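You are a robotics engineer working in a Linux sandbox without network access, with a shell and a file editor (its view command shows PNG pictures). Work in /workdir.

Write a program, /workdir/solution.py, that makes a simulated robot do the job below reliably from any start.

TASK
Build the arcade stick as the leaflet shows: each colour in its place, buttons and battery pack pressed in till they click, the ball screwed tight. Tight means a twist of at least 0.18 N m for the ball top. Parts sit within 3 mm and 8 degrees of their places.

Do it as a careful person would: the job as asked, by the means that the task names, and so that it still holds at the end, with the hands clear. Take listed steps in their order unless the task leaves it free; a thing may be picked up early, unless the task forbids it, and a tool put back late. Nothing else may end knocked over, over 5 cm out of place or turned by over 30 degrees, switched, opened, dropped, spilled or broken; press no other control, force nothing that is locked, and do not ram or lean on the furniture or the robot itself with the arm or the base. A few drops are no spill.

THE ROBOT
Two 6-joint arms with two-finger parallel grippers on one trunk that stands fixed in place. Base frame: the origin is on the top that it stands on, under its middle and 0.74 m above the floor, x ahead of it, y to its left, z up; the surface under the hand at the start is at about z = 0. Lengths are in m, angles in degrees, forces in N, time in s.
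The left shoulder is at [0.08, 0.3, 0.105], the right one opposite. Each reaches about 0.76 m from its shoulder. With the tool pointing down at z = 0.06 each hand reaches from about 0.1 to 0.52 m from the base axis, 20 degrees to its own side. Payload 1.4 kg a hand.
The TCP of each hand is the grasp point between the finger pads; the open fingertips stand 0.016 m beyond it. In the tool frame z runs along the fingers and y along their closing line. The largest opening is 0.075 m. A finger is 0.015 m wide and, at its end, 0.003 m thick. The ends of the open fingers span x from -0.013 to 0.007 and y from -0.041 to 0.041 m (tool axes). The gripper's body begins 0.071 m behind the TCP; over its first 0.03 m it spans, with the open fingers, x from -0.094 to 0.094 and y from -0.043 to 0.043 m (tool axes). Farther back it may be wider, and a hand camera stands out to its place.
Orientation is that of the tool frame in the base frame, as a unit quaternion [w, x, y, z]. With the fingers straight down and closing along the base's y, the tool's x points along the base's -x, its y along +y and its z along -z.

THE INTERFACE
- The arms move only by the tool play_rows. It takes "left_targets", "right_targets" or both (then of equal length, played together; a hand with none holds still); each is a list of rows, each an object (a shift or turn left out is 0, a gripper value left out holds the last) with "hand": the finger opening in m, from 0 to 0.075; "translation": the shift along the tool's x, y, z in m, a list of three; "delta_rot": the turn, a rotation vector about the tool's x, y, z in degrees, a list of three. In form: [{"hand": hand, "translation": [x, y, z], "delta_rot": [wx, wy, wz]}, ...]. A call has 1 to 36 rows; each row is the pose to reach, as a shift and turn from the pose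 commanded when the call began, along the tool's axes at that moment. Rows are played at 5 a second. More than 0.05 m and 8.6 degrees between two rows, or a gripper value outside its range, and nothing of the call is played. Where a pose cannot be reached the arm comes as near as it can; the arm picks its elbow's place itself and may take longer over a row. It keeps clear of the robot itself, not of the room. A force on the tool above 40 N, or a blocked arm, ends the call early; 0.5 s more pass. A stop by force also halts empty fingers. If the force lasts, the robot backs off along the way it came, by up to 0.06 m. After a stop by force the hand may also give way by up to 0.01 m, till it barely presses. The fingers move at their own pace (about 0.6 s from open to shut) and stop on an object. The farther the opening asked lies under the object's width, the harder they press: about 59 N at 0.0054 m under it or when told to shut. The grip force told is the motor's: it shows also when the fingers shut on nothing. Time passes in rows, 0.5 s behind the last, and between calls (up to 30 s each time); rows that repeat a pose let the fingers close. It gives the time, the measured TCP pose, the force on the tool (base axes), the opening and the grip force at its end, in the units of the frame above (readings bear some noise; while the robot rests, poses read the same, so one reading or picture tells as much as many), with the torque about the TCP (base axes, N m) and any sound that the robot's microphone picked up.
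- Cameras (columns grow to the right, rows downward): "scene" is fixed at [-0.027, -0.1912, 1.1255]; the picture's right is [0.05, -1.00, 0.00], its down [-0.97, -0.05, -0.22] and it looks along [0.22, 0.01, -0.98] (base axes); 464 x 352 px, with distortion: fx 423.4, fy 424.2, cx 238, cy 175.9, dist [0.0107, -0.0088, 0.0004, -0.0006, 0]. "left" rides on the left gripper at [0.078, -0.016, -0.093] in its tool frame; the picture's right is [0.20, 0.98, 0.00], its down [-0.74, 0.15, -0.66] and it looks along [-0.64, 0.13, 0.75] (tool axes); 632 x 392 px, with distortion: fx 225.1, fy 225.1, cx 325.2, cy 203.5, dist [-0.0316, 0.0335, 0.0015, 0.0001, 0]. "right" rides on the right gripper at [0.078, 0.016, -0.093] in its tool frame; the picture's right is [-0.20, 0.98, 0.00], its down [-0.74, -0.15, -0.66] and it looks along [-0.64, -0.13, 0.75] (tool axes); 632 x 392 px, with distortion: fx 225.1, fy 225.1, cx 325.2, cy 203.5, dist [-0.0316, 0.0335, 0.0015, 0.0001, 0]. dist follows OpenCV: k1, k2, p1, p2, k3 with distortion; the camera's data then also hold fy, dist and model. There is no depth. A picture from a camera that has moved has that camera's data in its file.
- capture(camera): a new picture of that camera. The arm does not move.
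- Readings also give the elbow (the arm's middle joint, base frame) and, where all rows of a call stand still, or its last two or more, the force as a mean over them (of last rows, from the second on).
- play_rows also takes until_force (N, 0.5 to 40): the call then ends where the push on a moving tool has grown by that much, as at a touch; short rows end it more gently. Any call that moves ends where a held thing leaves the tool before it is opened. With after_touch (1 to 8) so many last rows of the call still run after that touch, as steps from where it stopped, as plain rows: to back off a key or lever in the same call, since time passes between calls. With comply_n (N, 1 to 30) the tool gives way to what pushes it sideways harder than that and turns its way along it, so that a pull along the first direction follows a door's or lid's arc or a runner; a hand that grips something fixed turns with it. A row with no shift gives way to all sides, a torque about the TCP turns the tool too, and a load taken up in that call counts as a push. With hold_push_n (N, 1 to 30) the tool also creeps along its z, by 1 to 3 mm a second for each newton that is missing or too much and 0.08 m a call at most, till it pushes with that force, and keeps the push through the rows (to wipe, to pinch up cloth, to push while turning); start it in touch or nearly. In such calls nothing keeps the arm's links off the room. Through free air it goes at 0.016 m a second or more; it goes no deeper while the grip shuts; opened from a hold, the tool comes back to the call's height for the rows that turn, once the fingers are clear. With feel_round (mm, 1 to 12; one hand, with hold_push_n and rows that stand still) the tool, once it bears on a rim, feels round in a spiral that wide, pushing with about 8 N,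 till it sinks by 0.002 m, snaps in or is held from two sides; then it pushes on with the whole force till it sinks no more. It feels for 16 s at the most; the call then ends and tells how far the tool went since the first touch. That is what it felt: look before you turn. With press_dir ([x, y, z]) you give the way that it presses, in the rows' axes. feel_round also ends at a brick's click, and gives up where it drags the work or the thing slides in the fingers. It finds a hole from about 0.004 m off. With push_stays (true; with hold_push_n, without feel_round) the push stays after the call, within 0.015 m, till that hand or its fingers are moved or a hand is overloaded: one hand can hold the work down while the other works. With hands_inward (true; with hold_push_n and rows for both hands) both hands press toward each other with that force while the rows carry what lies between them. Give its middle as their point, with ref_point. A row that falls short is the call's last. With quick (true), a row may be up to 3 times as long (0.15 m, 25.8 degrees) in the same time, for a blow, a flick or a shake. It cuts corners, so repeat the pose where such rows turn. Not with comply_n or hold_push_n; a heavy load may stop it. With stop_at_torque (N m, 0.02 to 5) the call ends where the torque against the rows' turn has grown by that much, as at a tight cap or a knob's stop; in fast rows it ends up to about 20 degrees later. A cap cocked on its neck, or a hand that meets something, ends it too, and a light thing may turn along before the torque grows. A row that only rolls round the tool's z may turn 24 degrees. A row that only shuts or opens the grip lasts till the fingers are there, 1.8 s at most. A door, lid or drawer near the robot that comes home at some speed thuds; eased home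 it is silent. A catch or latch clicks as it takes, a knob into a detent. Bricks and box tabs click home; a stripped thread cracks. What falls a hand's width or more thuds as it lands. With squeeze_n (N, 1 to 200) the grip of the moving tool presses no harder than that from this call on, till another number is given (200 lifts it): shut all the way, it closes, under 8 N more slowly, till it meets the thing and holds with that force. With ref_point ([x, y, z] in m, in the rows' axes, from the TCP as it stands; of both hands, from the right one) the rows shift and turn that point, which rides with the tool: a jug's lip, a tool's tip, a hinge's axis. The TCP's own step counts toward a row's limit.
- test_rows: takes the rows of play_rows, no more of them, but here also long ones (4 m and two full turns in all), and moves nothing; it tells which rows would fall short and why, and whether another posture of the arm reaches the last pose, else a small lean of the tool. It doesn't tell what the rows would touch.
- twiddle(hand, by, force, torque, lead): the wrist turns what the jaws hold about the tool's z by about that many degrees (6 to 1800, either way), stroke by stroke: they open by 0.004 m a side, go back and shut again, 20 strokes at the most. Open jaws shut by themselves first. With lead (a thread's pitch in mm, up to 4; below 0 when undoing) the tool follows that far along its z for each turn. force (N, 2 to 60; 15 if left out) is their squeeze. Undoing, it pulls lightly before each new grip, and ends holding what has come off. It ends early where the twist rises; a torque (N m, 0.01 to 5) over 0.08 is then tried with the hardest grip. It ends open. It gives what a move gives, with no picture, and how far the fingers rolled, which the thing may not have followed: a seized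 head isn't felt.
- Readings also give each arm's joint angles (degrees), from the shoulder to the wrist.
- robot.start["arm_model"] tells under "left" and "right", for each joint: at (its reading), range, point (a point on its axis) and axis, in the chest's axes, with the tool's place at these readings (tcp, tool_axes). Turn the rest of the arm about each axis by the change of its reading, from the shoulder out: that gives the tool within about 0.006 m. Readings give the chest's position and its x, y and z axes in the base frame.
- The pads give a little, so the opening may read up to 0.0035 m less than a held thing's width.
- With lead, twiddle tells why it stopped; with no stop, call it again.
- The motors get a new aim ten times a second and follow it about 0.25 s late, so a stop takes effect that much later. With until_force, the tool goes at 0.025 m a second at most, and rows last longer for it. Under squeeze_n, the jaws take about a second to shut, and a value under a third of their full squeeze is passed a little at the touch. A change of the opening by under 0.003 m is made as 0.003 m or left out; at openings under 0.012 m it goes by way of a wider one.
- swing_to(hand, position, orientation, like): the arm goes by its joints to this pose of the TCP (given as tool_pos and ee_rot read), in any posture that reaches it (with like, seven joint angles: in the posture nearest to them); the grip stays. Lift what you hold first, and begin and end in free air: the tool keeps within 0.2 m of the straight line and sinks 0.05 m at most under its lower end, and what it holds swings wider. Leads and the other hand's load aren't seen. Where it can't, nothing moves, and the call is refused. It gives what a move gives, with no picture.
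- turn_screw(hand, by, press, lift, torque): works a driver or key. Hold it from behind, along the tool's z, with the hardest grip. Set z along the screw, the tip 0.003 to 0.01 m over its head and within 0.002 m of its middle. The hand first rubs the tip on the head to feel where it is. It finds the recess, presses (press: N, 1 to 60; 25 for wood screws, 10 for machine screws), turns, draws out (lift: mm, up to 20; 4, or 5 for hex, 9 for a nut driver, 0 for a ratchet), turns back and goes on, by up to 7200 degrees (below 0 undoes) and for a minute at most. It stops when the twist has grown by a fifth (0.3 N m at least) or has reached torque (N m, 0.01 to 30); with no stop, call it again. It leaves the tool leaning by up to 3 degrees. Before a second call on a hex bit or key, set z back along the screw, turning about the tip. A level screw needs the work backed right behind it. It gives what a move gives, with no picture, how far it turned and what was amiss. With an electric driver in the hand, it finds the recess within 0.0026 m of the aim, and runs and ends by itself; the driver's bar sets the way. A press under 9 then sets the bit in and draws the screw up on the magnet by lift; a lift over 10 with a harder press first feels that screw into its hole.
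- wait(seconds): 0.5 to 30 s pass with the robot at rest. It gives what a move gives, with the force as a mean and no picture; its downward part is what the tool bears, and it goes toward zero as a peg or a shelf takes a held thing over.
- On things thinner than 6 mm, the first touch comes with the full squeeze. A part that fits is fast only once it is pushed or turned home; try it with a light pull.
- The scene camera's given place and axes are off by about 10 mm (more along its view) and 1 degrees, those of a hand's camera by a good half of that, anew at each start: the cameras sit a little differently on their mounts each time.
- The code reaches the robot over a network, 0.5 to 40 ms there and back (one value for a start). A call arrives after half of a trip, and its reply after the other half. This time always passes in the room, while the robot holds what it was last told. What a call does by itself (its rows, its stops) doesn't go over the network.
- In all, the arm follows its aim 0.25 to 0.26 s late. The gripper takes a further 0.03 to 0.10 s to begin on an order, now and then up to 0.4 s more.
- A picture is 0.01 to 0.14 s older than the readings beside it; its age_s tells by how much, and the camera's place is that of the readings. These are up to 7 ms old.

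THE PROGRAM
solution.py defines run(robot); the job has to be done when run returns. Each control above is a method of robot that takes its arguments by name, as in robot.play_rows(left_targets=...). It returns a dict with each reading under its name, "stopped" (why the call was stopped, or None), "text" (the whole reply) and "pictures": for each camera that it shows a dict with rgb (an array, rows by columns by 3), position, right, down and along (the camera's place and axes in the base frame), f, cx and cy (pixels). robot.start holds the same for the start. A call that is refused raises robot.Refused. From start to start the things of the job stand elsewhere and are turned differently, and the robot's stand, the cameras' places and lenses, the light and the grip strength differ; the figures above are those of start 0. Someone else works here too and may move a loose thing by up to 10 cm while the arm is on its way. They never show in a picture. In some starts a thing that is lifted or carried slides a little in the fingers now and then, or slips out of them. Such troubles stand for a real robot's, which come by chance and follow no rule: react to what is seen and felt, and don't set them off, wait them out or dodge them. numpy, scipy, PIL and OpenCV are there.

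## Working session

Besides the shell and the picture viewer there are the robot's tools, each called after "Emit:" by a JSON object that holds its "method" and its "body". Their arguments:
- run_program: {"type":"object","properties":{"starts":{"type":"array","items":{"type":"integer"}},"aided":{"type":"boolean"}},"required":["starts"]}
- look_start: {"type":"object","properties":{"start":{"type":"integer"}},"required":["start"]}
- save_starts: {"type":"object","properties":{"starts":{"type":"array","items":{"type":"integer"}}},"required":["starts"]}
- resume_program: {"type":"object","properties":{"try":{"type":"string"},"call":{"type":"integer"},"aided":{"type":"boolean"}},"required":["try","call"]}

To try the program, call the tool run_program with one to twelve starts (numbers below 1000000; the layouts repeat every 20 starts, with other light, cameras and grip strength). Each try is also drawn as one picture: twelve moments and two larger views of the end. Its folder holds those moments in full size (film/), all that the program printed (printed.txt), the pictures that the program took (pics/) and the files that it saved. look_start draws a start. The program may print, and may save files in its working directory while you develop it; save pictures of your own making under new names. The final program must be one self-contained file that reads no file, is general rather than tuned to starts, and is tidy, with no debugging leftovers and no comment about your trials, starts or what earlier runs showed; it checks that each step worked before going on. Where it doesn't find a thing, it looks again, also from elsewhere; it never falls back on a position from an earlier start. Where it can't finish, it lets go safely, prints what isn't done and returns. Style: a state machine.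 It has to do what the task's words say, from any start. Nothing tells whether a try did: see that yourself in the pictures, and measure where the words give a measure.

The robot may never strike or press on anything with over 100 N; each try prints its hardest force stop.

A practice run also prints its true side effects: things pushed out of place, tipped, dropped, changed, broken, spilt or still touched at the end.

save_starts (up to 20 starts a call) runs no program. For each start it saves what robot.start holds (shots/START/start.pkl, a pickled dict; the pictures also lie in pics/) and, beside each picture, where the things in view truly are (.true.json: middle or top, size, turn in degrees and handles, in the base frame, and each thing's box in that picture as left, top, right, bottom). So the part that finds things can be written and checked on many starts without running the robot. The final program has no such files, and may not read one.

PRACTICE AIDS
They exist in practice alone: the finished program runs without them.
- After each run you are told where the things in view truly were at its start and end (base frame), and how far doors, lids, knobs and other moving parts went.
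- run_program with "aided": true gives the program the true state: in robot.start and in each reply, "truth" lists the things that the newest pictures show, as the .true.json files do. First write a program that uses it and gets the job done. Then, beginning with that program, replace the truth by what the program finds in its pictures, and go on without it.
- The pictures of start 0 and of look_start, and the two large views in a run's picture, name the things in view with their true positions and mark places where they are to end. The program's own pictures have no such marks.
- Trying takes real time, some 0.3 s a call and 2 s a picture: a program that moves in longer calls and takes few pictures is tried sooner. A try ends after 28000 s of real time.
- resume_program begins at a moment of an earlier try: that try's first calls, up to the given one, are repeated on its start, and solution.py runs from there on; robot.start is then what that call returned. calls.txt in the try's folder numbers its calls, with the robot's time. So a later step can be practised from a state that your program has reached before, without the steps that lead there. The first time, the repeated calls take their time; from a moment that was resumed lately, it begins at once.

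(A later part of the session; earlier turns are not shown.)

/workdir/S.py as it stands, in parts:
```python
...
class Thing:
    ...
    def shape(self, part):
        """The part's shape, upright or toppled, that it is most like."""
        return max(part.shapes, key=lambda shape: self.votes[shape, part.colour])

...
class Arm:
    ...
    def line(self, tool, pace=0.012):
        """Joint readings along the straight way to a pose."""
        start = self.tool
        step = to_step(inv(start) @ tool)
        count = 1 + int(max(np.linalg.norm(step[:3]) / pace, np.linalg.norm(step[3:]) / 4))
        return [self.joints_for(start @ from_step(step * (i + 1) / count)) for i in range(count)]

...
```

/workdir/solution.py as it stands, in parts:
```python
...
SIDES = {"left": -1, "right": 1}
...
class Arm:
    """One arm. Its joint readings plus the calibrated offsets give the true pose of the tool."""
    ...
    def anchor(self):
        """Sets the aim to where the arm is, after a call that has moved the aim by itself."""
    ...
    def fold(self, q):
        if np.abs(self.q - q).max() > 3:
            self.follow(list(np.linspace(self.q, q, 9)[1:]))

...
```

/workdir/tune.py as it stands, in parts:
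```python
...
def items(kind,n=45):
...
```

Emit:
{"method": "run_program", "body": {"starts": [4014,4035,4056,4077,4098,4119,4140,4161,4182,4203,4224,4245]}}

```text
start 4014: the program ran to its end; ended at 1082 s after 671 calls; force stops 0; side effects: none; picture: runs/035_start4014/film.png
truly, at the start (base frame, m): arcade stick case middle [0.229, -0.217, 0.044], turned -91.0 degrees; dust cover middle [0.289, -0.022, 0.004], turned -89.0 degrees; lever sleeve middle [0.368, 0.04, 0.011], turned -77.0 degrees; red arcade button middle [0.133, -0.425, 0.014], turned -117.0 degrees; yellow arcade button middle [0.105, -0.01, 0.014], turned -77.0 degrees; green arcade button middle [0.254, -0.453, 0.014], turned -101.0 degrees; blue arcade button middle [0.073, -0.09, 0.014], turned -77.0 degrees; orange arcade button middle [0.24, -0.538, 0.014], turned -53.0 degrees; white arcade button middle [0.245, 0.044, 0.014], turned -122.0 degrees; purple arcade button middle [0.201, -0.025, 0.014], turned -79.0 degrees; pink arcade button middle [0.191, -0.437, 0.014], turned -96.0 degrees; small black button middle [0.348, -0.399, 0.014], turned -84.0 degrees; small black button middle [0.307, -0.549, 0.014], turned -98.0 degrees; battery pack middle [0.379, -0.516, 0.016], turned -94.0 degrees; ball top middle [0.379, -0.007, 0.016], turned -95.0 degrees; folded white t-shirt middle [0.294, 0.22, 0.031], turned -89.0 degrees
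truly, at the end (base frame, m): arcade stick case middle [0.229, -0.217, 0.044], turned -91.0 degrees; dust cover middle [0.209, -0.122, 0.05], turned -140.0 degrees; lever sleeve middle [0.208, -0.121, 0.065], turned 122.0 degrees; red arcade button middle [0.233, -0.205, 0.046], turned 2.0 degrees; yellow arcade button middle [0.243, -0.249, 0.046], turned -36.0 degrees; green arcade button middle [0.242, -0.293, 0.046], turned 18.0 degrees; blue arcade button middle [0.235, -0.337, 0.046], turned -29.0 degrees; orange arcade button middle [0.187, -0.204, 0.046], turned -85.0 degrees; white arcade button middle [0.197, -0.248, 0.046], turned -142.0 degrees; purple arcade button middle [0.196, -0.292, 0.046], turned -179.0 degrees; pink arcade button middle [0.189, -0.336, 0.046], turned -76.0 degrees; small black button middle [0.291, -0.326, 0.046], turned 84.0 degrees; small black button middle [0.291, -0.28, 0.046], turned -79.0 degrees; battery pack middle [0.286, -0.143, 0.042], turned 89.0 degrees; ball top middle [0.208, -0.121, 0.091], turned 132.0 degrees; leaflet middle [0.521, -0.263, 0.133], turned -90.0 degrees
The arcade stick is built.

start 4035: the program ran to its end; ended at 1090 s after 671 calls; force stops 0; side effects: none; picture: runs/035_start4035/film.png
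truly, at the start (base frame, m): arcade stick case middle [0.23, -0.236, 0.044], turned -92.0 degrees; dust cover middle [0.343, -0.04, 0.004], turned -88.0 degrees; lever sleeve middle [0.261, 0.069, 0.011], turned -83.0 degrees; red arcade button middle [0.363, -0.359, 0.014], turned -70.0 degrees; yellow arcade button middle [0.172, 0.038, 0.014], turned -126.0 degrees; green arcade button middle [0.266, -0.462, 0.014], turned -101.0 degrees; blue arcade button middle [0.068, -0.107, 0.014], turned -54.0 degrees; orange arcade button middle [0.108, -0.45, 0.014], turned -108.0 degrees; white arcade button middle [0.152, -0.027, 0.014], turned -70.0 degrees; purple arcade button middle [0.247, -0.006, 0.014], turned -72.0 degrees; pink arcade button middle [0.189, -0.439, 0.014], turned -86.0 degrees; small black button middle [0.32, -0.424, 0.014], turned -79.0 degrees; small black button middle [0.252, -0.542, 0.014], turned -109.0 degrees; battery pack middle [0.379, -0.5, 0.016], turned -76.0 degrees; ball top middle [0.373, 0.033, 0.016], turned -110.0 degrees; folded white t-shirt middle [0.294, 0.22, 0.031], turned -89.0 degrees
truly, at the end (base frame, m): arcade stick case middle [0.23, -0.236, 0.044], turned -92.0 degrees; dust cover middle [0.211, -0.141, 0.05], turned -150.0 degrees; lever sleeve middle [0.211, -0.14, 0.065], turned -65.0 degrees; red arcade button middle [0.234, -0.224, 0.046], turned -150.0 degrees; yellow arcade button middle [0.242, -0.269, 0.046], turned -147.0 degrees; green arcade button middle [0.241, -0.312, 0.046], turned 39.0 degrees; blue arcade button middle [0.234, -0.356, 0.046], turned -35.0 degrees; orange arcade button middle [0.188, -0.223, 0.046], turned -8.0 degrees; white arcade button middle [0.196, -0.267,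 0.046], turned 168.0 degrees; purple arcade button middle [0.195, -0.311, 0.046], turned -172.0 degrees; pink arcade button middle [0.188, -0.355, 0.046], turned -97.0 degrees; small black button middle [0.29, -0.3, 0.046], turned 20.0 degrees; small black button middle [0.289, -0.346, 0.046], turned -60.0 degrees; battery pack middle [0.288, -0.163, 0.042], turned 88.0 degrees; ball top middle [0.211, -0.14, 0.091], turned 125.0 degrees; leaflet middle [0.525, -0.211, 0.133], turned -88.0 degrees
yellow button: not where it was
dust cover: it does not go in
The arcade stick is built.

start 4056: the program ran to its end; ended at 1050 s after 647 calls; force stops 0; side effects: none; picture: runs/035_start4056/film.png
truly, at the start (base frame, m): arcade stick case middle [0.289, -0.236, 0.044], turned -81.0 degrees; dust cover middle [0.315, -0.006, 0.004], turned -91.0 degrees; lever sleeve middle [0.329, 0.064, 0.011], turned -104.0 degrees; red arcade button middle [0.265, -0.446, 0.014], turned -107.0 degrees; yellow arcade button middle [0.188, 0.053, 0.014], turned -104.0 degrees; green arcade button middle [0.244, -0.511, 0.014], turned -108.0 degrees; blue arcade button middle [0.118, -0.129, 0.014], turned -111.0 degrees; white arcade button middle [0.274, 0.046, 0.014], turned -91.0 degrees; purple arcade button middle [0.378, -0.016, 0.014], turned -68.0 degrees; pink arcade button middle [0.14, -0.419, 0.014], turned -91.0 degrees; small black button middle [0.324, -0.451, 0.014], turned -97.0 degrees; small black button middle [0.302, -0.538, 0.014], turned -81.0 degrees; battery pack middle [0.403, -0.465, 0.016], turned -83.0 degrees; ball top middle [0.382, 0.054, 0.016], turned -115.0 degrees; folded white t-shirt middle [0.294, 0.22,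 0.031], turned -89.0 degrees; folded yellow t-shirt middle [0.286, 0.212, 0.01], turned -91.0 degrees
truly, at the end (base frame, m): arcade stick case middle [0.289, -0.236, 0.044], turned -81.0 degrees; dust cover middle [0.254, -0.145, 0.05], turned -133.0 degrees; lever sleeve middle [0.253, -0.145, 0.065], turned 102.0 degrees; red arcade button middle [0.291, -0.224, 0.046], turned -59.0 degrees; yellow arcade button middle [0.308, -0.266, 0.046], turned 83.0 degrees; green arcade button middle [0.314, -0.309, 0.046], turned 11.0 degrees; blue arcade button middle [0.315, -0.354, 0.046], turned 136.0 degrees; orange arcade button middle [0.246, -0.23, 0.046], turned 20.0 degrees; white arcade button middle [0.262, -0.272, 0.046], turned -102.0 degrees; purple arcade button middle [0.269, -0.316, 0.046], turned 70.0 degrees; pink arcade button middle [0.269, -0.36, 0.046], turned 136.0 degrees; small black button middle [0.367, -0.334, 0.046], turned 12.0 degrees; small black button middle [0.361, -0.288, 0.046], turned -45.0 degrees; battery pack middle [0.333, -0.154, 0.042], turned -81.0 degrees; ball top middle [0.253, -0.145, 0.091], turned -26.0 degrees; leaflet middle [0.571, -0.171, 0.133], turned -86.0 degrees
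The arcade stick is built.

start 4077: the program ran to its end; ended at 1018 s after 641 calls; force stops 0; side effects: none; picture: runs/035_start4077/film.png
truly, at the start (base frame, m): arcade stick case middle [0.227, -0.229, 0.044], turned -92.0 degrees; dust cover middle [0.34, -0.024, 0.004], turned -83.0 degrees; lever sleeve middle [0.32, 0.065, 0.011], turned -97.0 degrees; red arcade button middle [0.25, -0.43, 0.014], turned -110.0 degrees; yellow arcade button middle [0.115, -0.041, 0.014], turned -85.0 degrees; green arcade button middle [0.257, -0.528, 0.014], turned -102.0 degrees; blue arcade button middle [0.178, -0.019, 0.014], turned -116.0 degrees; orange arcade button middle [0.124, -0.44, 0.014], turned -86.0 degrees; white arcade button middle [0.262, 0.041, 0.014], turned -85.0 degrees; purple arcade button middle [0.26, -0.024, 0.014], turned -107.0 degrees; pink arcade button middle [0.181, -0.434, 0.014], turned -92.0 degrees; small black button middle [0.378, -0.326, 0.014], turned -124.0 degrees; small black button middle [0.419, -0.499, 0.014], turned -117.0 degrees; battery pack middle [0.494, -0.435, 0.016], turned -59.0 degrees; ball top middle [0.382, -0.108, 0.016], turned -100.0 degrees; folded white t-shirt middle [0.294, 0.22, 0.031], turned -89.0 degrees
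truly, at the end (base frame, m): arcade stick case middle [0.227, -0.229, 0.044], turned -92.0 degrees; dust cover middle [0.209, -0.134, 0.05], turned -155.0 degrees; red arcade button middle [0.232, -0.217, 0.046], turned -33.0 degrees; yellow arcade button middle [0.24, -0.262, 0.046], turned -55.0 degrees; green arcade button middle [0.239, -0.306, 0.046], turned -54.0 degrees; blue arcade button middle [0.231, -0.349, 0.046], turned -78.0 degrees; orange arcade button middle [0.186, -0.216, 0.046], turned 3.0 degrees; white arcade button middle [0.194, -0.26, 0.046], turned -113.0 degrees; purple arcade button middle [0.193, -0.304, 0.046], turned 142.0 degrees; small black button middle [0.286, -0.339, 0.046], turned 13.0 degrees; small black button middle [0.288, -0.293, 0.046], turned -58.0 degrees; battery pack middle [0.286, -0.156, 0.042], turned 88.0 degrees; ball top middle [0.209, -0.133, 0.091], turned -164.0 degrees; leaflet middle [0.555, -0.135, 0.133], turned -95.0 degrees
yellow button: not where it was
The arcade stick is built.

start 4098: the program ran to its end; ended at 1147 s after 738 calls; force stops 0; side effects: none; picture: runs/035_start4098/film.png
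truly, at the start (base frame, m): arcade stick case middle [0.252, -0.212, 0.044], turned -89.0 degrees; dust cover middle [0.329, -0.025, 0.004], turned -98.0 degrees; lever sleeve middle [0.391, -0.064, 0.011], turned -79.0 degrees; red arcade button middle [0.256, -0.406, 0.014], turned -84.0 degrees; yellow arcade button middle [0.09, 0.034, 0.014], turned -113.0 degrees; green arcade button middle [0.26, -0.473, 0.014], turned -99.0 degrees; blue arcade button middle [0.07, -0.075, 0.014], turned -58.0 degrees; orange arcade button middle [0.08, -0.451, 0.014], turned -59.0 degrees; white arcade button middle [0.22, 0.036, 0.014], turned -76.0 degrees; purple arcade button middle [0.193, -0.021, 0.014], turned -97.0 degrees; pink arcade button middle [0.169, -0.421, 0.014], turned -82.0 degrees; small black button middle [0.324, -0.445, 0.014], turned -84.0 degrees; small black button middle [0.269, -0.555, 0.014], turned -122.0 degrees; battery pack middle [0.431, -0.494, 0.016], turned -79.0 degrees; ball top middle [0.367, 0.035, 0.016], turned -88.0 degrees; folded white t-shirt middle [0.294, 0.22, 0.031], turned -89.0 degrees
truly, at the end (base frame, m): arcade stick case middle [0.252, -0.212, 0.044], turned -89.0 degrees; dust cover middle [0.228, -0.118, 0.05], turned -155.0 degrees; lever sleeve middle [0.228, -0.118, 0.065], turned -173.0 degrees; red arcade button middle [0.255, -0.2, 0.046], turned 28.0 degrees; yellow arcade button middle [0.266, -0.244, 0.046], turned -92.0 degrees; green arcade button middle [0.267, -0.288, 0.046], turned 33.0 degrees; blue arcade button middle [0.262, -0.332, 0.046], turned 5.0 degrees; orange arcade button middle [0.209, -0.201, 0.046], turned 54.0 degrees; white arcade button middle [0.22, -0.245, 0.046],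 turned 127.0 degrees; purple arcade button middle [0.221, -0.289, 0.046], turned 95.0 degrees; pink arcade button middle [0.216, -0.333, 0.046], turned -89.0 degrees; small black button middle [0.316, -0.273, 0.046], turned -2.0 degrees; small black button middle [0.317, -0.319, 0.046], turned -141.0 degrees; battery pack middle [0.306, -0.136, 0.042], turned 91.0 degrees; ball top middle [0.228, -0.118, 0.091], turned 134.0 degrees; leaflet middle [0.525, -0.194, 0.133], turned -93.0 degrees
start button: it does not go in
start button: it does not go in
start button: it does not go in
start button: it does not go in
start button: set down for a new grasp
The arcade stick is built.

start 4119: the program ran to its end; ended at 1033 s after 631 calls; force stops 0; side effects: none; picture: runs/035_start4119/film.png
truly, at the start (base frame, m): arcade stick case middle [0.277, -0.325, 0.044], turned -83.0 degrees; dust cover middle [0.322, -0.111, 0.004], turned -77.0 degrees; lever sleeve middle [0.308, -0.038, 0.011], turned -121.0 degrees; red arcade button middle [0.266, -0.528, 0.014], turned -85.0 degrees; yellow arcade button middle [0.08, -0.152, 0.014], turned -114.0 degrees; green arcade button middle [0.266, -0.644, 0.014], turned -112.0 degrees; blue arcade button middle [0.152, -0.123, 0.014], turned -95.0 degrees; orange arcade button middle [0.134, -0.634, 0.014], turned -70.0 degrees; white arcade button middle [0.239, -0.043, 0.014], turned -121.0 degrees; purple arcade button middle [0.238, -0.115, 0.014], turned -63.0 degrees; pink arcade button middle [0.113, -0.424, 0.014], turned -86.0 degrees; small black button middle [0.333, -0.548, 0.014], turned -100.0 degrees; small black button middle [0.334, -0.632, 0.014], turned -93.0 degrees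; battery pack middle [0.419, -0.581, 0.016], turned -60.0 degrees; ball top middle [0.393, -0.077, 0.016], turned -121.0 degrees; leaflet middle [0.54, -0.248, 0.133], turned -93.0 degrees
truly, at the end (base frame, m): arcade stick case middle [0.277, -0.325, 0.044], turned -82.0 degrees; red arcade button middle [0.279, -0.312, 0.046], turned -38.0 degrees; yellow arcade button middle [0.295, -0.355, 0.046], turned 134.0 degrees; green arcade button middle [0.301, -0.398, 0.046], turned 125.0 degrees; blue arcade button middle [0.3, -0.443, 0.046], turned 83.0 degrees; orange arcade button middle [0.233, -0.318, 0.046], turned -73.0 degrees; white arcade button middle [0.249, -0.361, 0.046], turned -146.0 degrees; purple arcade button middle [0.255, -0.404, 0.046], turned 125.0 degrees; pink arcade button middle [0.255, -0.449, 0.046], turned -118.0 degrees; small black button middle [0.353, -0.424, 0.046], turned 27.0 degrees; small black button middle [0.347, -0.378, 0.046], turned -47.0 degrees; battery pack middle [0.322, -0.243, 0.042], turned -82.0 degrees; ball top middle [0.242, -0.234, 0.091], turned 120.0 degrees; leaflet middle [0.54, -0.248, 0.133], turned -93.0 degrees
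The arcade stick is built.

start 4140: the program ran to its end; ended at 1073 s after 656 calls; force stops 0; side effects: none; picture: runs/035_start4140/film.png
truly, at the start (base frame, m): arcade stick case middle [0.211, -0.311, 0.044], turned -89.0 degrees; dust cover middle [0.346, -0.24, 0.004], turned -60.0 degrees; lever sleeve middle [0.386, -0.121, 0.011], turned -85.0 degrees; red arcade button middle [0.266, -0.523, 0.014], turned -98.0 degrees; yellow arcade button middle [0.173, -0.068, 0.014], turned -67.0 degrees; green arcade button middle [0.268, -0.648, 0.014], turned -116.0 degrees; blue arcade button middle [0.171, -0.125, 0.014], turned -88.0 degrees; orange arcade button middle [0.135, -0.615, 0.014], turned -91.0 degrees; white arcade button middle [0.245, -0.069, 0.014], turned -91.0 degrees; purple arcade button middle [0.257, -0.121, 0.014], turned -98.0 degrees; pink arcade button middle [0.074, -0.482, 0.014], turned -112.0 degrees; small black button middle [0.269, -0.589, 0.014], turned -85.0 degrees; small black button middle [0.319, -0.572, 0.014], turned -72.0 degrees; battery pack middle [0.373, -0.557, 0.016], turned -94.0 degrees; ball top middle [0.385, -0.044, 0.016], turned -97.0 degrees; leaflet middle [0.541, -0.339, 0.133], turned -95.0 degrees
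truly, at the end (base frame, m): arcade stick case middle [0.211, -0.312, 0.044], turned -89.0 degrees; dust cover middle [0.188, -0.217, 0.05], turned -90.0 degrees; red arcade button middle [0.215, -0.3, 0.046], turned 24.0 degrees; yellow arcade button middle [0.226, -0.343, 0.046], turned -54.0 degrees; green arcade button middle [0.227, -0.387, 0.046], turned 34.0 degrees; blue arcade button middle [0.221, -0.431, 0.046], turned 102.0 degrees; orange arcade button middle [0.169, -0.3, 0.046], turned -151.0 degrees; white arcade button middle [0.18, -0.344, 0.046], turned 160.0 degrees; purple arcade button middle [0.181, -0.388, 0.046], turned 93.0 degrees; pink arcade button middle [0.175, -0.432, 0.046], turned -130.0 degrees; small black button middle [0.276, -0.419, 0.046], turned -5.0 degrees; small black button middle [0.275, -0.373, 0.046], turned -22.0 degrees; battery pack middle [0.266, -0.236, 0.042], turned 91.0 degrees; ball top middle [0.188, -0.217, 0.091], turned -152.0 degrees; leaflet middle [0.541, -0.339, 0.133], turned -95.0 degrees
The arcade stick is built.

start 4161: the program ran to its end; ended at 1255 s after 748 calls; force stops 0; side effects: none; picture: runs/035_start4161/film.png
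truly, at the start (base frame, m): arcade stick case middle [0.255, -0.221, 0.044], turned -89.0 degrees; dust cover middle [0.26, 0.029, 0.004], turned -91.0 degrees; lever sleeve middle [0.368, 0.018, 0.011], turned -115.0 degrees; red arcade button middle [0.261, -0.442, 0.014], turned -93.0 degrees; yellow arcade button middle [0.143, 0.051, 0.014], turned -89.0 degrees; green arcade button middle [0.261, -0.524, 0.014], turned -93.0 degrees; blue arcade button middle [0.094, -0.144, 0.014], turned -104.0 degrees; orange arcade button middle [0.069, -0.456, 0.014], turned -69.0 degrees; white arcade button middle [0.202, 0.057, 0.014], turned -69.0 degrees; purple arcade button middle [0.381, -0.128, 0.014], turned -89.0 degrees; pink arcade button middle [0.167, -0.457, 0.014], turned -93.0 degrees; small black button middle [0.379, -0.418, 0.014], turned -95.0 degrees; small black button middle [0.381, -0.495, 0.014], turned -55.0 degrees; battery pack middle [0.473, -0.441, 0.016], turned -59.0 degrees; ball top middle [0.395, -0.063, 0.016], turned -73.0 degrees; folded white t-shirt middle [0.294, 0.22, 0.031], turned -89.0 degrees
truly, at the end (base frame, m): arcade stick case middle [0.255, -0.221, 0.044], turned -89.0 degrees; dust cover middle [0.232, -0.127, 0.05], turned -132.0 degrees; lever sleeve middle [0.232, -0.127, 0.065], turned 134.0 degrees; red arcade button middle [0.259, -0.209, 0.046], turned -33.0 degrees; yellow arcade button middle [0.27, -0.253, 0.046], turned -145.0 degrees; green arcade button middle [0.27, -0.297, 0.046], turned -43.0 degrees; blue arcade button middle [0.265, -0.341, 0.046], turned -94.0 degrees; orange arcade button middle [0.213, -0.21, 0.046], turned 54.0 degrees; white arcade button middle [0.224, -0.254,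 0.046], turned 122.0 degrees; purple arcade button middle [0.224, -0.298, 0.046], turned 113.0 degrees; pink arcade button middle [0.219, -0.342, 0.046], turned 119.0 degrees; small black button middle [0.319, -0.282, 0.046], turned -24.0 degrees; small black button middle [0.32, -0.328, 0.046], turned 56.0 degrees; battery pack middle [0.31, -0.146, 0.042], turned 91.0 degrees; ball top middle [0.232, -0.127, 0.091], turned -162.0 degrees; leaflet middle [0.563, -0.133, 0.133], turned -91.0 degrees
purple button: gone from between the fingers
purple button: gone from between the fingers
dust cover: it does not go in
dust cover: it does not go in
dust cover: it does not go in
The arcade stick is built.

start 4182: the program ran to its end; ended at 1286 s after 820 calls; force stops 0; side effects: none; picture: runs/035_start4182/film.png
truly, at the start (base frame, m): arcade stick case middle [0.282, -0.144, 0.044], turned -94.0 degrees; dust cover middle [0.34, 0.085, 0.004], turned -63.0 degrees; lever sleeve middle [0.31, 0.139, 0.011], turned -61.0 degrees; red arcade button middle [0.249, -0.337, 0.014], turned -99.0 degrees; yellow arcade button middle [0.153, 0.148, 0.014], turned -60.0 degrees; green arcade button middle [0.256, -0.414, 0.014], turned -107.0 degrees; blue arcade button middle [0.099, 0.008, 0.014], turned -97.0 degrees; white arcade button middle [0.238, 0.136, 0.014], turned -126.0 degrees; purple arcade button middle [0.254, 0.059, 0.014], turned -92.0 degrees; small black button middle [0.393, -0.345, 0.014], turned -69.0 degrees; small black button middle [0.313, -0.451, 0.014], turned -83.0 degrees; battery pack middle [0.384, -0.421, 0.016], turned -83.0 degrees; ball top middle [0.425, 0.126, 0.016], turned -100.0 degrees; folded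 white t-shirt middle [0.294, 0.32, 0.031], turned -89.0 degrees; folded yellow t-shirt middle [0.286, 0.312, 0.01], turned -91.0 degrees; leaflet middle [0.555, -0.179, 0.133], turned -98.0 degrees
truly, at the end (base frame, m): arcade stick case middle [0.352, -0.138, 0.044], turned -80.0 degrees; dust cover middle [0.314, -0.047, 0.05], turned -164.0 degrees; lever sleeve middle [0.315, -0.048, 0.065], turned 169.0 degrees; red arcade button middle [0.354, -0.125, 0.046], turned -28.0 degrees; yellow arcade button middle [0.372, -0.167, 0.046], turned -35.0 degrees; green arcade button middle [0.379, -0.21, 0.046], turned -17.0 degrees; blue arcade button middle [0.38, -0.255, 0.046], turned -77.0 degrees; orange arcade button middle [0.309, -0.133, 0.046], turned 59.0 degrees; white arcade button middle [0.326, -0.175, 0.046], turned -162.0 degrees; purple arcade button middle [0.334, -0.218, 0.046], turned 158.0 degrees; pink arcade button middle [0.335, -0.262, 0.046], turned -66.0 degrees; small black button middle [0.433, -0.234, 0.046], turned 111.0 degrees; small black button middle [0.425, -0.188, 0.046], turned 2.0 degrees; battery pack middle [0.395, -0.054, 0.042], turned 100.0 degrees; ball top middle [0.315, -0.048, 0.091], turned 58.0 degrees; leaflet middle [0.574, -0.175, 0.133], turned -94.0 degrees
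pink button: set down for a new grasp
battery pack: it does not go in
select button: it does not go in
dust cover: it does not go in
ball top: set down for a new grasp
The arcade stick is built.

start 4203: the program ran to its end; ended at 1219 s after 735 calls; force stops 0; side effects: none; picture: runs/035_start4203/film.png
truly, at the start (base frame, m): arcade stick case middle [0.258, -0.023, 0.044], turned -85.0 degrees; dust cover middle [0.321, 0.182, 0.004], turned -110.0 degrees; lever sleeve middle [0.404, 0.112, 0.011], turned -113.0 degrees; red arcade button middle [0.371, -0.252, 0.014], turned -89.0 degrees; yellow arcade button middle [0.124, 0.21, 0.014], turned -115.0 degrees; green arcade button middle [0.25, -0.266, 0.014], turned -74.0 degrees; blue arcade button middle [0.076, 0.077, 0.014], turned -71.0 degrees; orange arcade button middle [0.141, -0.298, 0.014], turned -71.0 degrees; white arcade button middle [0.217, 0.247, 0.014], turned -110.0 degrees; purple arcade button middle [0.239, 0.181, 0.014], turned -122.0 degrees; pink arcade button middle [0.094, -0.152, 0.014], turned -96.0 degrees; small black button middle [0.307, -0.25, 0.014], turned -68.0 degrees; small black button middle [0.324, -0.332, 0.014], turned -55.0 degrees; battery pack middle [0.466, -0.236, 0.016], turned -75.0 degrees; ball top middle [0.392, 0.252, 0.016], turned -99.0 degrees; folded white t-shirt middle [0.294, 0.42, 0.031], turned -89.0 degrees
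truly, at the end (base frame, m): arcade stick case middle [0.258, -0.023, 0.044], turned -85.0 degrees; dust cover middle [0.227, 0.069, 0.05], turned 158.0 degrees; lever sleeve middle [0.227, 0.069, 0.065], turned -49.0 degrees; red arcade button middle [0.261, -0.011, 0.046], turned -43.0 degrees; yellow arcade button middle [0.275, -0.054, 0.046], turned 111.0 degrees; green arcade button middle [0.279, -0.097, 0.046], turned 46.0 degrees; blue arcade button middle [0.277, -0.142, 0.046], turned 34.0 degrees; orange arcade button middle [0.215, -0.015, 0.046], turned -132.0 degrees; white arcade button middle [0.229, -0.058, 0.046], turned -164.0 degrees; purple arcade button middle [0.233, -0.102, 0.046], turned -112.0 degrees; pink arcade button middle [0.232, -0.146, 0.046], turned -111.0 degrees; small black button middle [0.327, -0.079, 0.046], turned -32.0 degrees; small black button middle [0.331, -0.125, 0.046], turned 32.0 degrees; battery pack middle [0.307, 0.057, 0.042], turned -84.0 degrees; ball top middle [0.227, 0.069, 0.091], turned -37.0 degrees; folded white t-shirt middle [0.294, 0.42, 0.031], turned -89.0 degrees
orange button: not made out
orange button: set down for a new grasp
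pink button: it does not go in
The arcade stick is built.

start 4224: the program ran to its end; ended at 1033 s after 615 calls; force stops 0; side effects: none; picture: runs/035_start4224/film.png
truly, at the start (base frame, m): arcade stick case middle [0.228, -0.334, 0.044], turned -91.0 degrees; dust cover middle [0.361, -0.23, 0.004], turned -88.0 degrees; lever sleeve middle [0.219, -0.066, 0.011], turned -106.0 degrees; red arcade button middle [0.266, -0.53, 0.014], turned -72.0 degrees; yellow arcade button middle [0.067, -0.091, 0.014], turned -58.0 degrees; green arcade button middle [0.249, -0.602, 0.014], turned -89.0 degrees; blue arcade button middle [0.138, -0.109, 0.014], turned -105.0 degrees; orange arcade button middle [0.111, -0.586, 0.014], turned -97.0 degrees; white arcade button middle [0.203, -0.111, 0.014], turned -80.0 degrees; purple arcade button middle [0.266, -0.118, 0.014], turned -103.0 degrees; pink arcade button middle [0.185, -0.559, 0.014], turned -105.0 degrees; small black button middle [0.387, -0.547, 0.014], turned -84.0 degrees; small black button middle [0.365, -0.629, 0.014], turned -61.0 degrees; battery pack middle [0.372, -0.458, 0.016], turned -84.0 degrees; ball top middle [0.398, -0.071, 0.016], turned -96.0 degrees; folded white t-shirt middle [0.294, 0.12, 0.031], turned -89.0 degrees
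truly, at the end (base frame, m): arcade stick case middle [0.228, -0.334, 0.044], turned -91.0 degrees; dust cover middle [0.208, -0.239, 0.05], turned -159.0 degrees; lever sleeve middle [0.208, -0.239, 0.065], turned -128.0 degrees; red arcade button middle [0.232, -0.322, 0.046], turned -23.0 degrees; yellow arcade button middle [0.241, -0.367, 0.046], turned -159.0 degrees; green arcade button middle [0.241, -0.411, 0.046], turned 160.0 degrees; blue arcade button middle [0.234, -0.455, 0.046], turned 153.0 degrees; orange arcade button middle [0.186, -0.322, 0.046], turned -129.0 degrees; white arcade button middle [0.196, -0.366, 0.046], turned 88.0 degrees; purple arcade button middle [0.195, -0.41, 0.046], turned 86.0 degrees; pink arcade button middle [0.188, -0.454, 0.046], turned 154.0 degrees; small black button middle [0.29, -0.398, 0.046], turned 76.0 degrees; small black button middle [0.289, -0.444, 0.046], turned 99.0 degrees; battery pack middle [0.286, -0.26, 0.042], turned -91.0 degrees; leaflet middle [0.523, -0.392, 0.133], turned -88.0 degrees
The arcade stick is built.

start 4245: the program ran to its end; ended at 1053 s after 670 calls; force stops 0; side effects: none; picture: runs/035_start4245/film.png
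truly, at the start (base frame, m): arcade stick case middle [0.232, -0.313, 0.044], turned -87.0 degrees; dust cover middle [0.378, -0.207, 0.004], turned -115.0 degrees; lever sleeve middle [0.393, -0.093, 0.011], turned -87.0 degrees; red arcade button middle [0.265, -0.51, 0.014], turned -96.0 degrees; yellow arcade button middle [0.104, -0.039, 0.014], turned -86.0 degrees; green arcade button middle [0.268, -0.625, 0.014], turned -93.0 degrees; blue arcade button middle [0.167, -0.113, 0.014], turned -98.0 degrees; orange arcade button middle [0.183, -0.635, 0.014], turned -58.0 degrees; white arcade button middle [0.373, -0.039, 0.014], turned -106.0 degrees; purple arcade button middle [0.262, -0.113, 0.014], turned -76.0 degrees; pink arcade button middle [0.079, -0.473, 0.014], turned -55.0 degrees; small black button middle [0.397, -0.464, 0.014], turned -94.0 degrees; small black button middle [0.381, -0.627, 0.014], turned -62.0 degrees; battery pack middle [0.377, -0.538, 0.016], turned -73.0 degrees; ball top middle [0.396, -0.141, 0.016], turned -56.0 degrees; leaflet middle [0.573, -0.278, 0.133], turned -96.0 degrees
truly, at the end (base frame, m): arcade stick case middle [0.232, -0.313, 0.044], turned -87.0 degrees; dust cover middle [0.205, -0.22, 0.05], turned -171.0 degrees; red arcade button middle [0.235, -0.301, 0.046], turned 18.0 degrees; yellow arcade button middle [0.248, -0.344, 0.046], turned -163.0 degrees; green arcade button middle [0.251, -0.388, 0.046], turned -52.0 degrees; blue arcade button middle [0.247, -0.433, 0.046], turned -135.0 degrees; orange arcade button middle [0.19, -0.304, 0.046], turned -125.0 degrees; purple arcade button middle [0.205, -0.391, 0.046], turned 127.0 degrees; pink arcade button middle [0.201, -0.435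, 0.046], turned -12.0 degrees; small black button middle [0.301, -0.417, 0.046], turned 87.0 degrees; small black button middle [0.299, -0.371, 0.046], turned -19.0 degrees; battery pack middle [0.284, -0.235, 0.042], turned -86.0 degrees; ball top middle [0.205, -0.22, 0.091], turned -119.0 degrees; leaflet middle [0.573, -0.278, 0.133], turned -96.0 degrees
start button: it does not go in
The arcade stick is built.
```

```bash
cd /workdir && ls runs/035_start4182 runs/035_start4182/film; head -30 runs/035_start4182/calls.txt | cut -c1-200; ls runs/035_start4182/pics | grep scene; for s in 4014 4035 4056 4077 4098 4119 4140 4161 4182 4203 4224 4245; do echo $s $(grep -ci snap runs/035_start$s/calls.txt) $(grep -ci "thud" runs/035_start$s/calls.txt); done
```

```text
runs/035_start4182:
calls.txt
film
film.png
pics
printed.txt
solution.py

runs/035_start4182/film:
00_0s.png
01_41s.png
02_89s.png
03_134s.png
04_212s.png
05_299s.png
06_462s.png
07_635s.png
08_782s.png
09_918s.png
10_1132s.png
11_1286s.png
1 3.5 s play_rows
2 5.9 s play_rows
3 6.8 s play_rows
4 6.8 s capture
5 7.9 s play_rows
6 8.0 s capture
7 9.1 s play_rows
8 9.1 s capture
9 10.3 s play_rows
10 10.3 s capture
11 13.9 s play_rows
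12 16.2 s play_rows
13 17.1 s play_rows
14 17.1 s capture
15 18.3 s play_rows
16 18.3 s capture
17 19.4 s play_rows
18 19.4 s capture
19 20.6 s play_rows
20 20.6 s capture
21 23.6 s play_rows
22 23.6 s capture
23 28.4 s play_rows
24 30.7 s play_rows
25 31.4 s swing_to
26 35.4 s play_rows
27 35.4 s capture
28 41.0 s play_rows
29 41.0 s capture
30 41.4 s test_rows
000_scene.json
000_scene.png
025_scene.json
025_scene.png
059_scene.json
059_scene.png
095_scene.json
095_scene.png
4014 0 0
4035 0 0
4056 0 0
4077 0 0
4098 0 0
4119 0 0
4140 0 0
4161 0 0
4182 0 0
4203 0 0
4224 0 0
4245 0 0
```

View /workdir/runs/035_start4182/film.png

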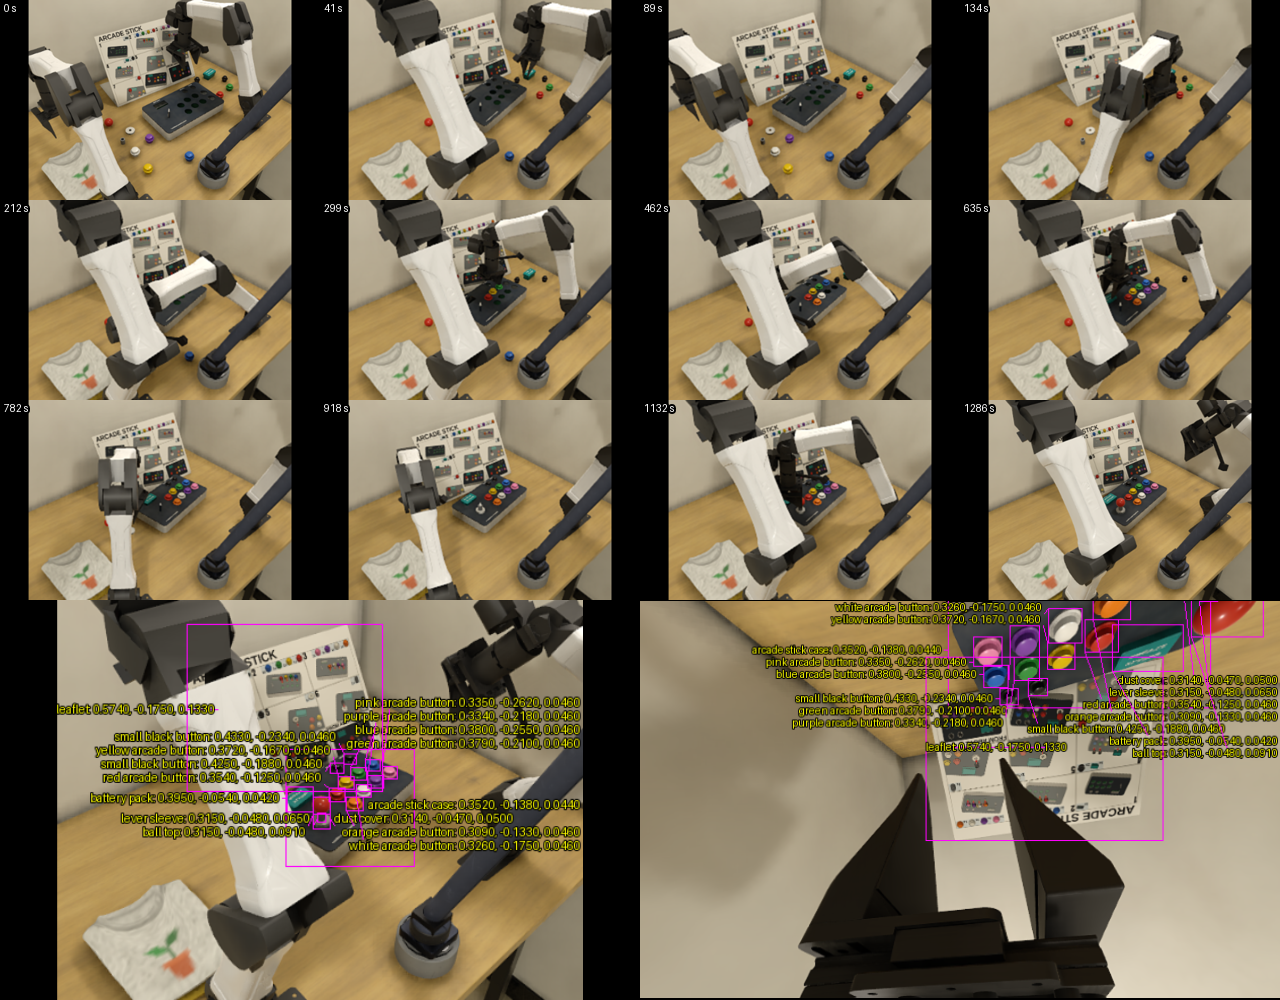

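```bash
cd /workdir && python - <<'E'
import cv2,glob,numpy as np
F=sorted(glob.glob('runs/035_start4182/film/*.png')); ims=[cv2.imread(f) for f in F]; print(ims[0].shape)
h,w=ims[0].shape[:2]
T=[]
for f,im in zip(F,ims):
    c=cv2.resize(im[int(.05*h):int(.72*h),int(.2*w):int(.78*w)],(420,370)); cv2.putText(c,f.split('_')[-1][:-4],(5,20),0,.7,(0,0,255),2)
    for x in range(0,420,60): cv2.line(c,(x,0),(x,8),(255,0,0),1)
    T.append(c)
cv2.imwrite('v/a.png',np.vstack([np.hstack(T[i:i+4]) for i in (0,4,8)]))
E
```

```text
(400, 640, 3)
```

View /workdir/v/a.png

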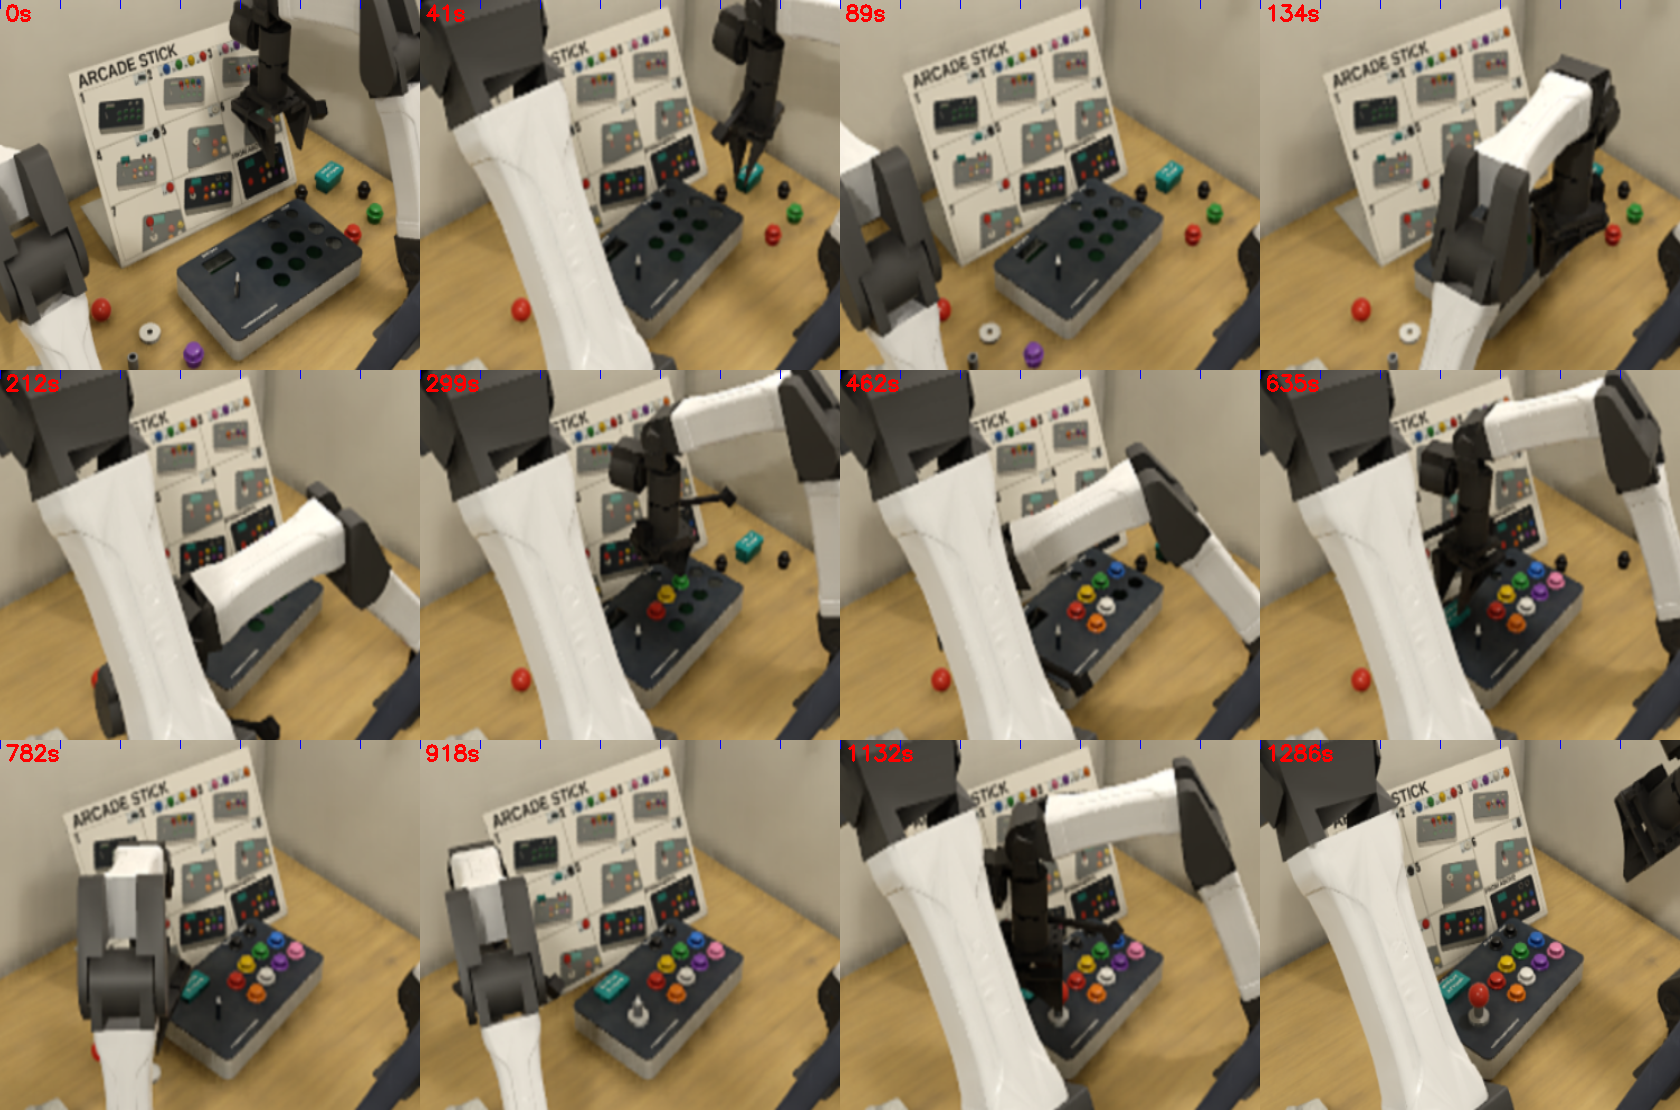

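```bash
cd /workdir && python - <<'E'
import cv2,glob,numpy as np
T=[]
for s in (4077,4119,4140,4224,4245):
    f=sorted(glob.glob(f'runs/035_start{s}/film/*.png'))[-1]; im=cv2.imread(f); h,w=im.shape[:2]
    c=cv2.resize(im[int(.25*h):int(.8*h),int(.3*w):int(.72*w)],(560,460),interpolation=cv2.INTER_CUBIC); cv2.putText(c,str(s),(5,20),0,.7,(0,0,255),2); T.append(c)
a=[cv2.imread(f'runs/035_start4182/pics/{n}_scene.png') for n in ('000','025')]
T.append(np.vstack([cv2.resize(x[10:200,60:464],(560,230)) for x in a]))
cv2.imwrite('v/a.png',np.vstack([np.hstack(T[:3]),np.hstack(T[3:])]))
E
for s in 4077 4119 4140 4224 4245; do tail -1 runs/035_start$s/calls.txt; done; cat src/x9.py
```

```text
641 1018.3 s play_rows
631 1033.3 s play_rows
656 1073.5 s play_rows
615 1032.8 s play_rows
670 1053.0 s play_rows
def experiment(robot):
    """survey only"""
    job=Job(robot)
    def stop():
        b=job.bench; print('FOUND',[p.name for p in b.parts if not b.find(p)],len(b.things),[len(b.vantages(a)) for a in b.arms]); LOG.append(dict(call='map',h=b.clearance().heights.astype(np.float16)))
    job.choose=stop; job.run()
```

View /workdir/v/a.png

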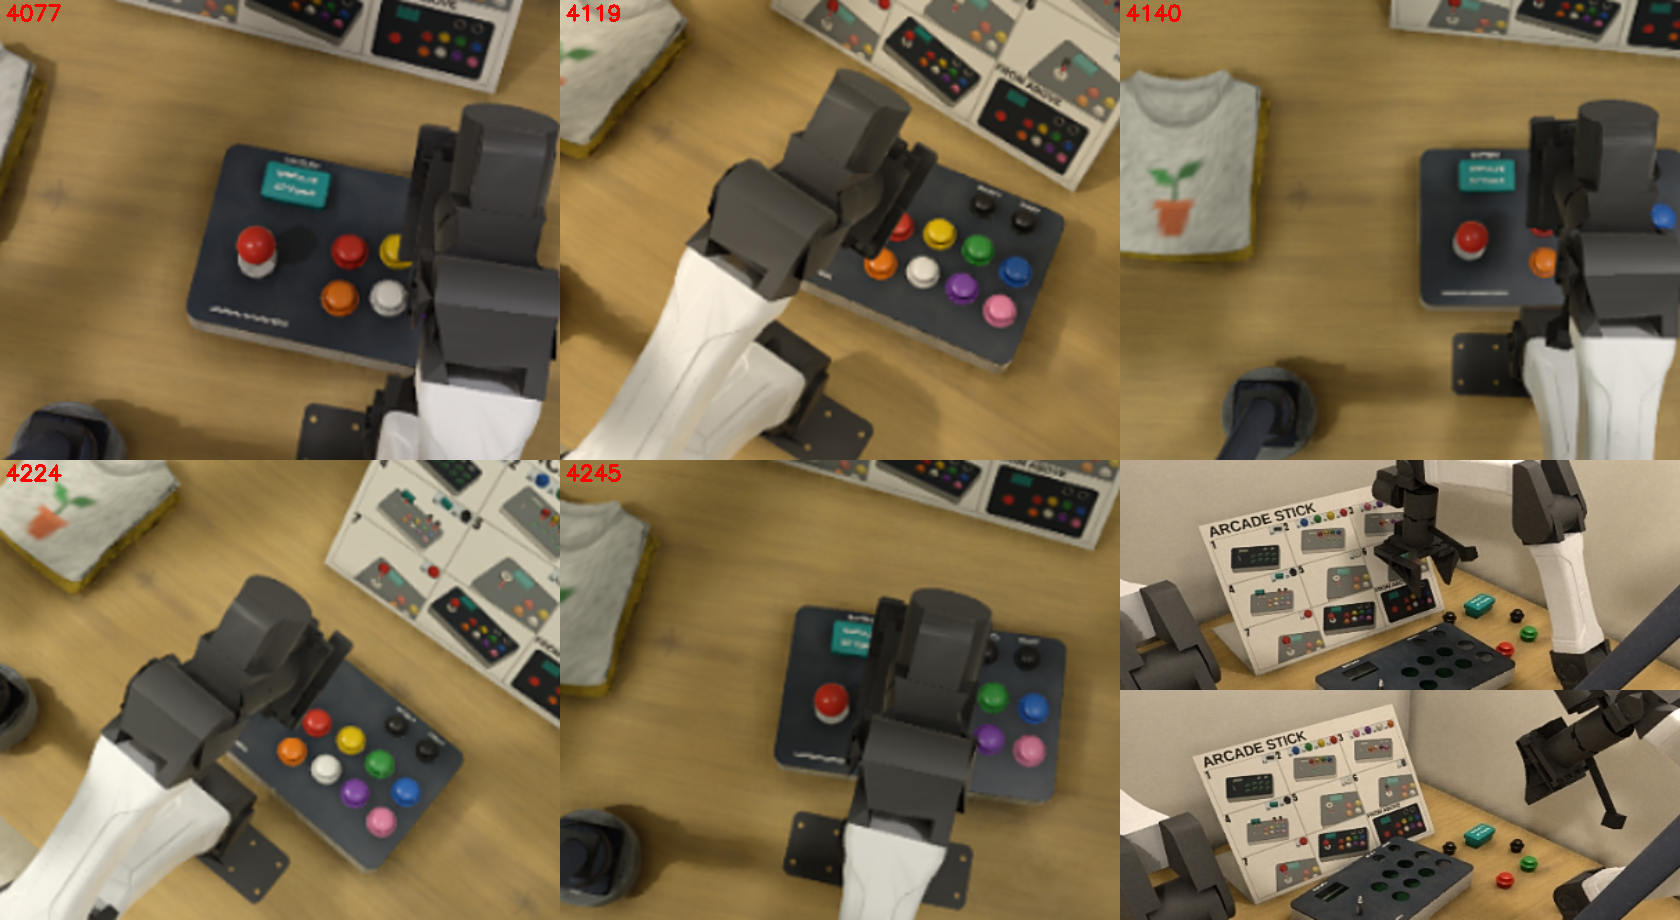

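```bash
cd /workdir && cmp solution.py final_035.py && cat final_035.py > /tmp/look.py && cat >> /tmp/look.py <<'E'


def run(robot):
    seen = {}
    arms = [Arm(robot, n) for n in SIDES]
    arm = [a for a in arms if a.name == "right"][0]
    arm.anchor()
    for az, roll in ((0, -70), (0, 70), (25, 90), (-20, -90), (-20, 0), (35, 0)):
        try:
            arm.fold(np.array([az, -30, 108, 78, 90, roll], float))
        except Interrupted as e:
            print("stop", e)
        for cam in ("right", "scene"):
            for t in robot.capture(camera=cam).get("truth") or []:
                seen[t["name"] + str(np.round(t["centre"][1], 2)) * ("small" in t["name"])] = t["centre"], t.get("tilt")
    for k, v in seen.items():
        if any(w in k for w in ("sleeve", "cover", "ball", "pink", "white arc", "case")):
            print(k, v)
E
cp /tmp/look.py solution.py && python -c "import solution"
```

```text
(no output)
```

Emit:
{"method": "resume_program", "body": {"try": "035_start4224", "call": 615, "aided": true}}

```text
start 4224: the program ran to its end; ended at 1057 s after 19 calls; force stops 0; side effects: none; picture: runs/036_start4224/film.png
truly, at the start (base frame, m): arcade stick case middle [0.228, -0.334, 0.044], turned -91.0 degrees; dust cover middle [0.361, -0.23, 0.004], turned -88.0 degrees; lever sleeve middle [0.219, -0.066, 0.011], turned -106.0 degrees; red arcade button middle [0.266, -0.53, 0.014], turned -72.0 degrees; yellow arcade button middle [0.067, -0.091, 0.014], turned -58.0 degrees; green arcade button middle [0.249, -0.602, 0.014], turned -89.0 degrees; blue arcade button middle [0.138, -0.109, 0.014], turned -105.0 degrees; orange arcade button middle [0.111, -0.586, 0.014], turned -97.0 degrees; white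 arcade button middle [0.203, -0.111, 0.014], turned -80.0 degrees; purple arcade button middle [0.266, -0.118, 0.014], turned -103.0 degrees; pink arcade button middle [0.185, -0.559, 0.014], turned -105.0 degrees; small black button middle [0.387, -0.547, 0.014], turned -84.0 degrees; small black button middle [0.365, -0.629, 0.014], turned -61.0 degrees; battery pack middle [0.372, -0.458, 0.016], turned -84.0 degrees; ball top middle [0.398, -0.071, 0.016], turned -96.0 degrees; folded white t-shirt middle [0.294, 0.12, 0.031], turned -89.0 degrees
truly, at the end (base frame, m): arcade stick case middle [0.228, -0.334, 0.044], turned -91.0 degrees; dust cover middle [0.208, -0.239, 0.05], turned -159.0 degrees; lever sleeve middle [0.208, -0.239, 0.065], turned -128.0 degrees; red arcade button middle [0.232, -0.322, 0.046], turned -23.0 degrees; yellow arcade button middle [0.241, -0.367, 0.046], turned -159.0 degrees; green arcade button middle [0.241, -0.411, 0.046], turned 160.0 degrees; blue arcade button middle [0.234, -0.455, 0.046], turned 153.0 degrees; orange arcade button middle [0.186, -0.322, 0.046], turned -129.0 degrees; white arcade button middle [0.196, -0.366, 0.046], turned 88.0 degrees; purple arcade button middle [0.195, -0.41, 0.046], turned 86.0 degrees; pink arcade button middle [0.188, -0.454, 0.046], turned 154.0 degrees; small black button middle [0.29, -0.398, 0.046], turned 76.0 degrees; small black button middle [0.289, -0.444, 0.046], turned 99.0 degrees; battery pack middle [0.286, -0.26, 0.042], turned -91.0 degrees; ball top middle [0.208, -0.239, 0.091], turned 122.0 degrees; folded white t-shirt middle [0.294, 0.12, 0.031], turned -89.0 degrees
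arcade stick case ([0.228, -0.334, 0.044], 0)
dust cover ([0.208, -0.239, 0.05], 0)
lever sleeve ([0.208, -0.239, 0.065], 0)
white arcade button ([0.196, -0.366, 0.046], 0)
pink arcade button ([0.188, -0.454, 0.046], 0)
ball top ([0.208, -0.239, 0.091], 0)
```

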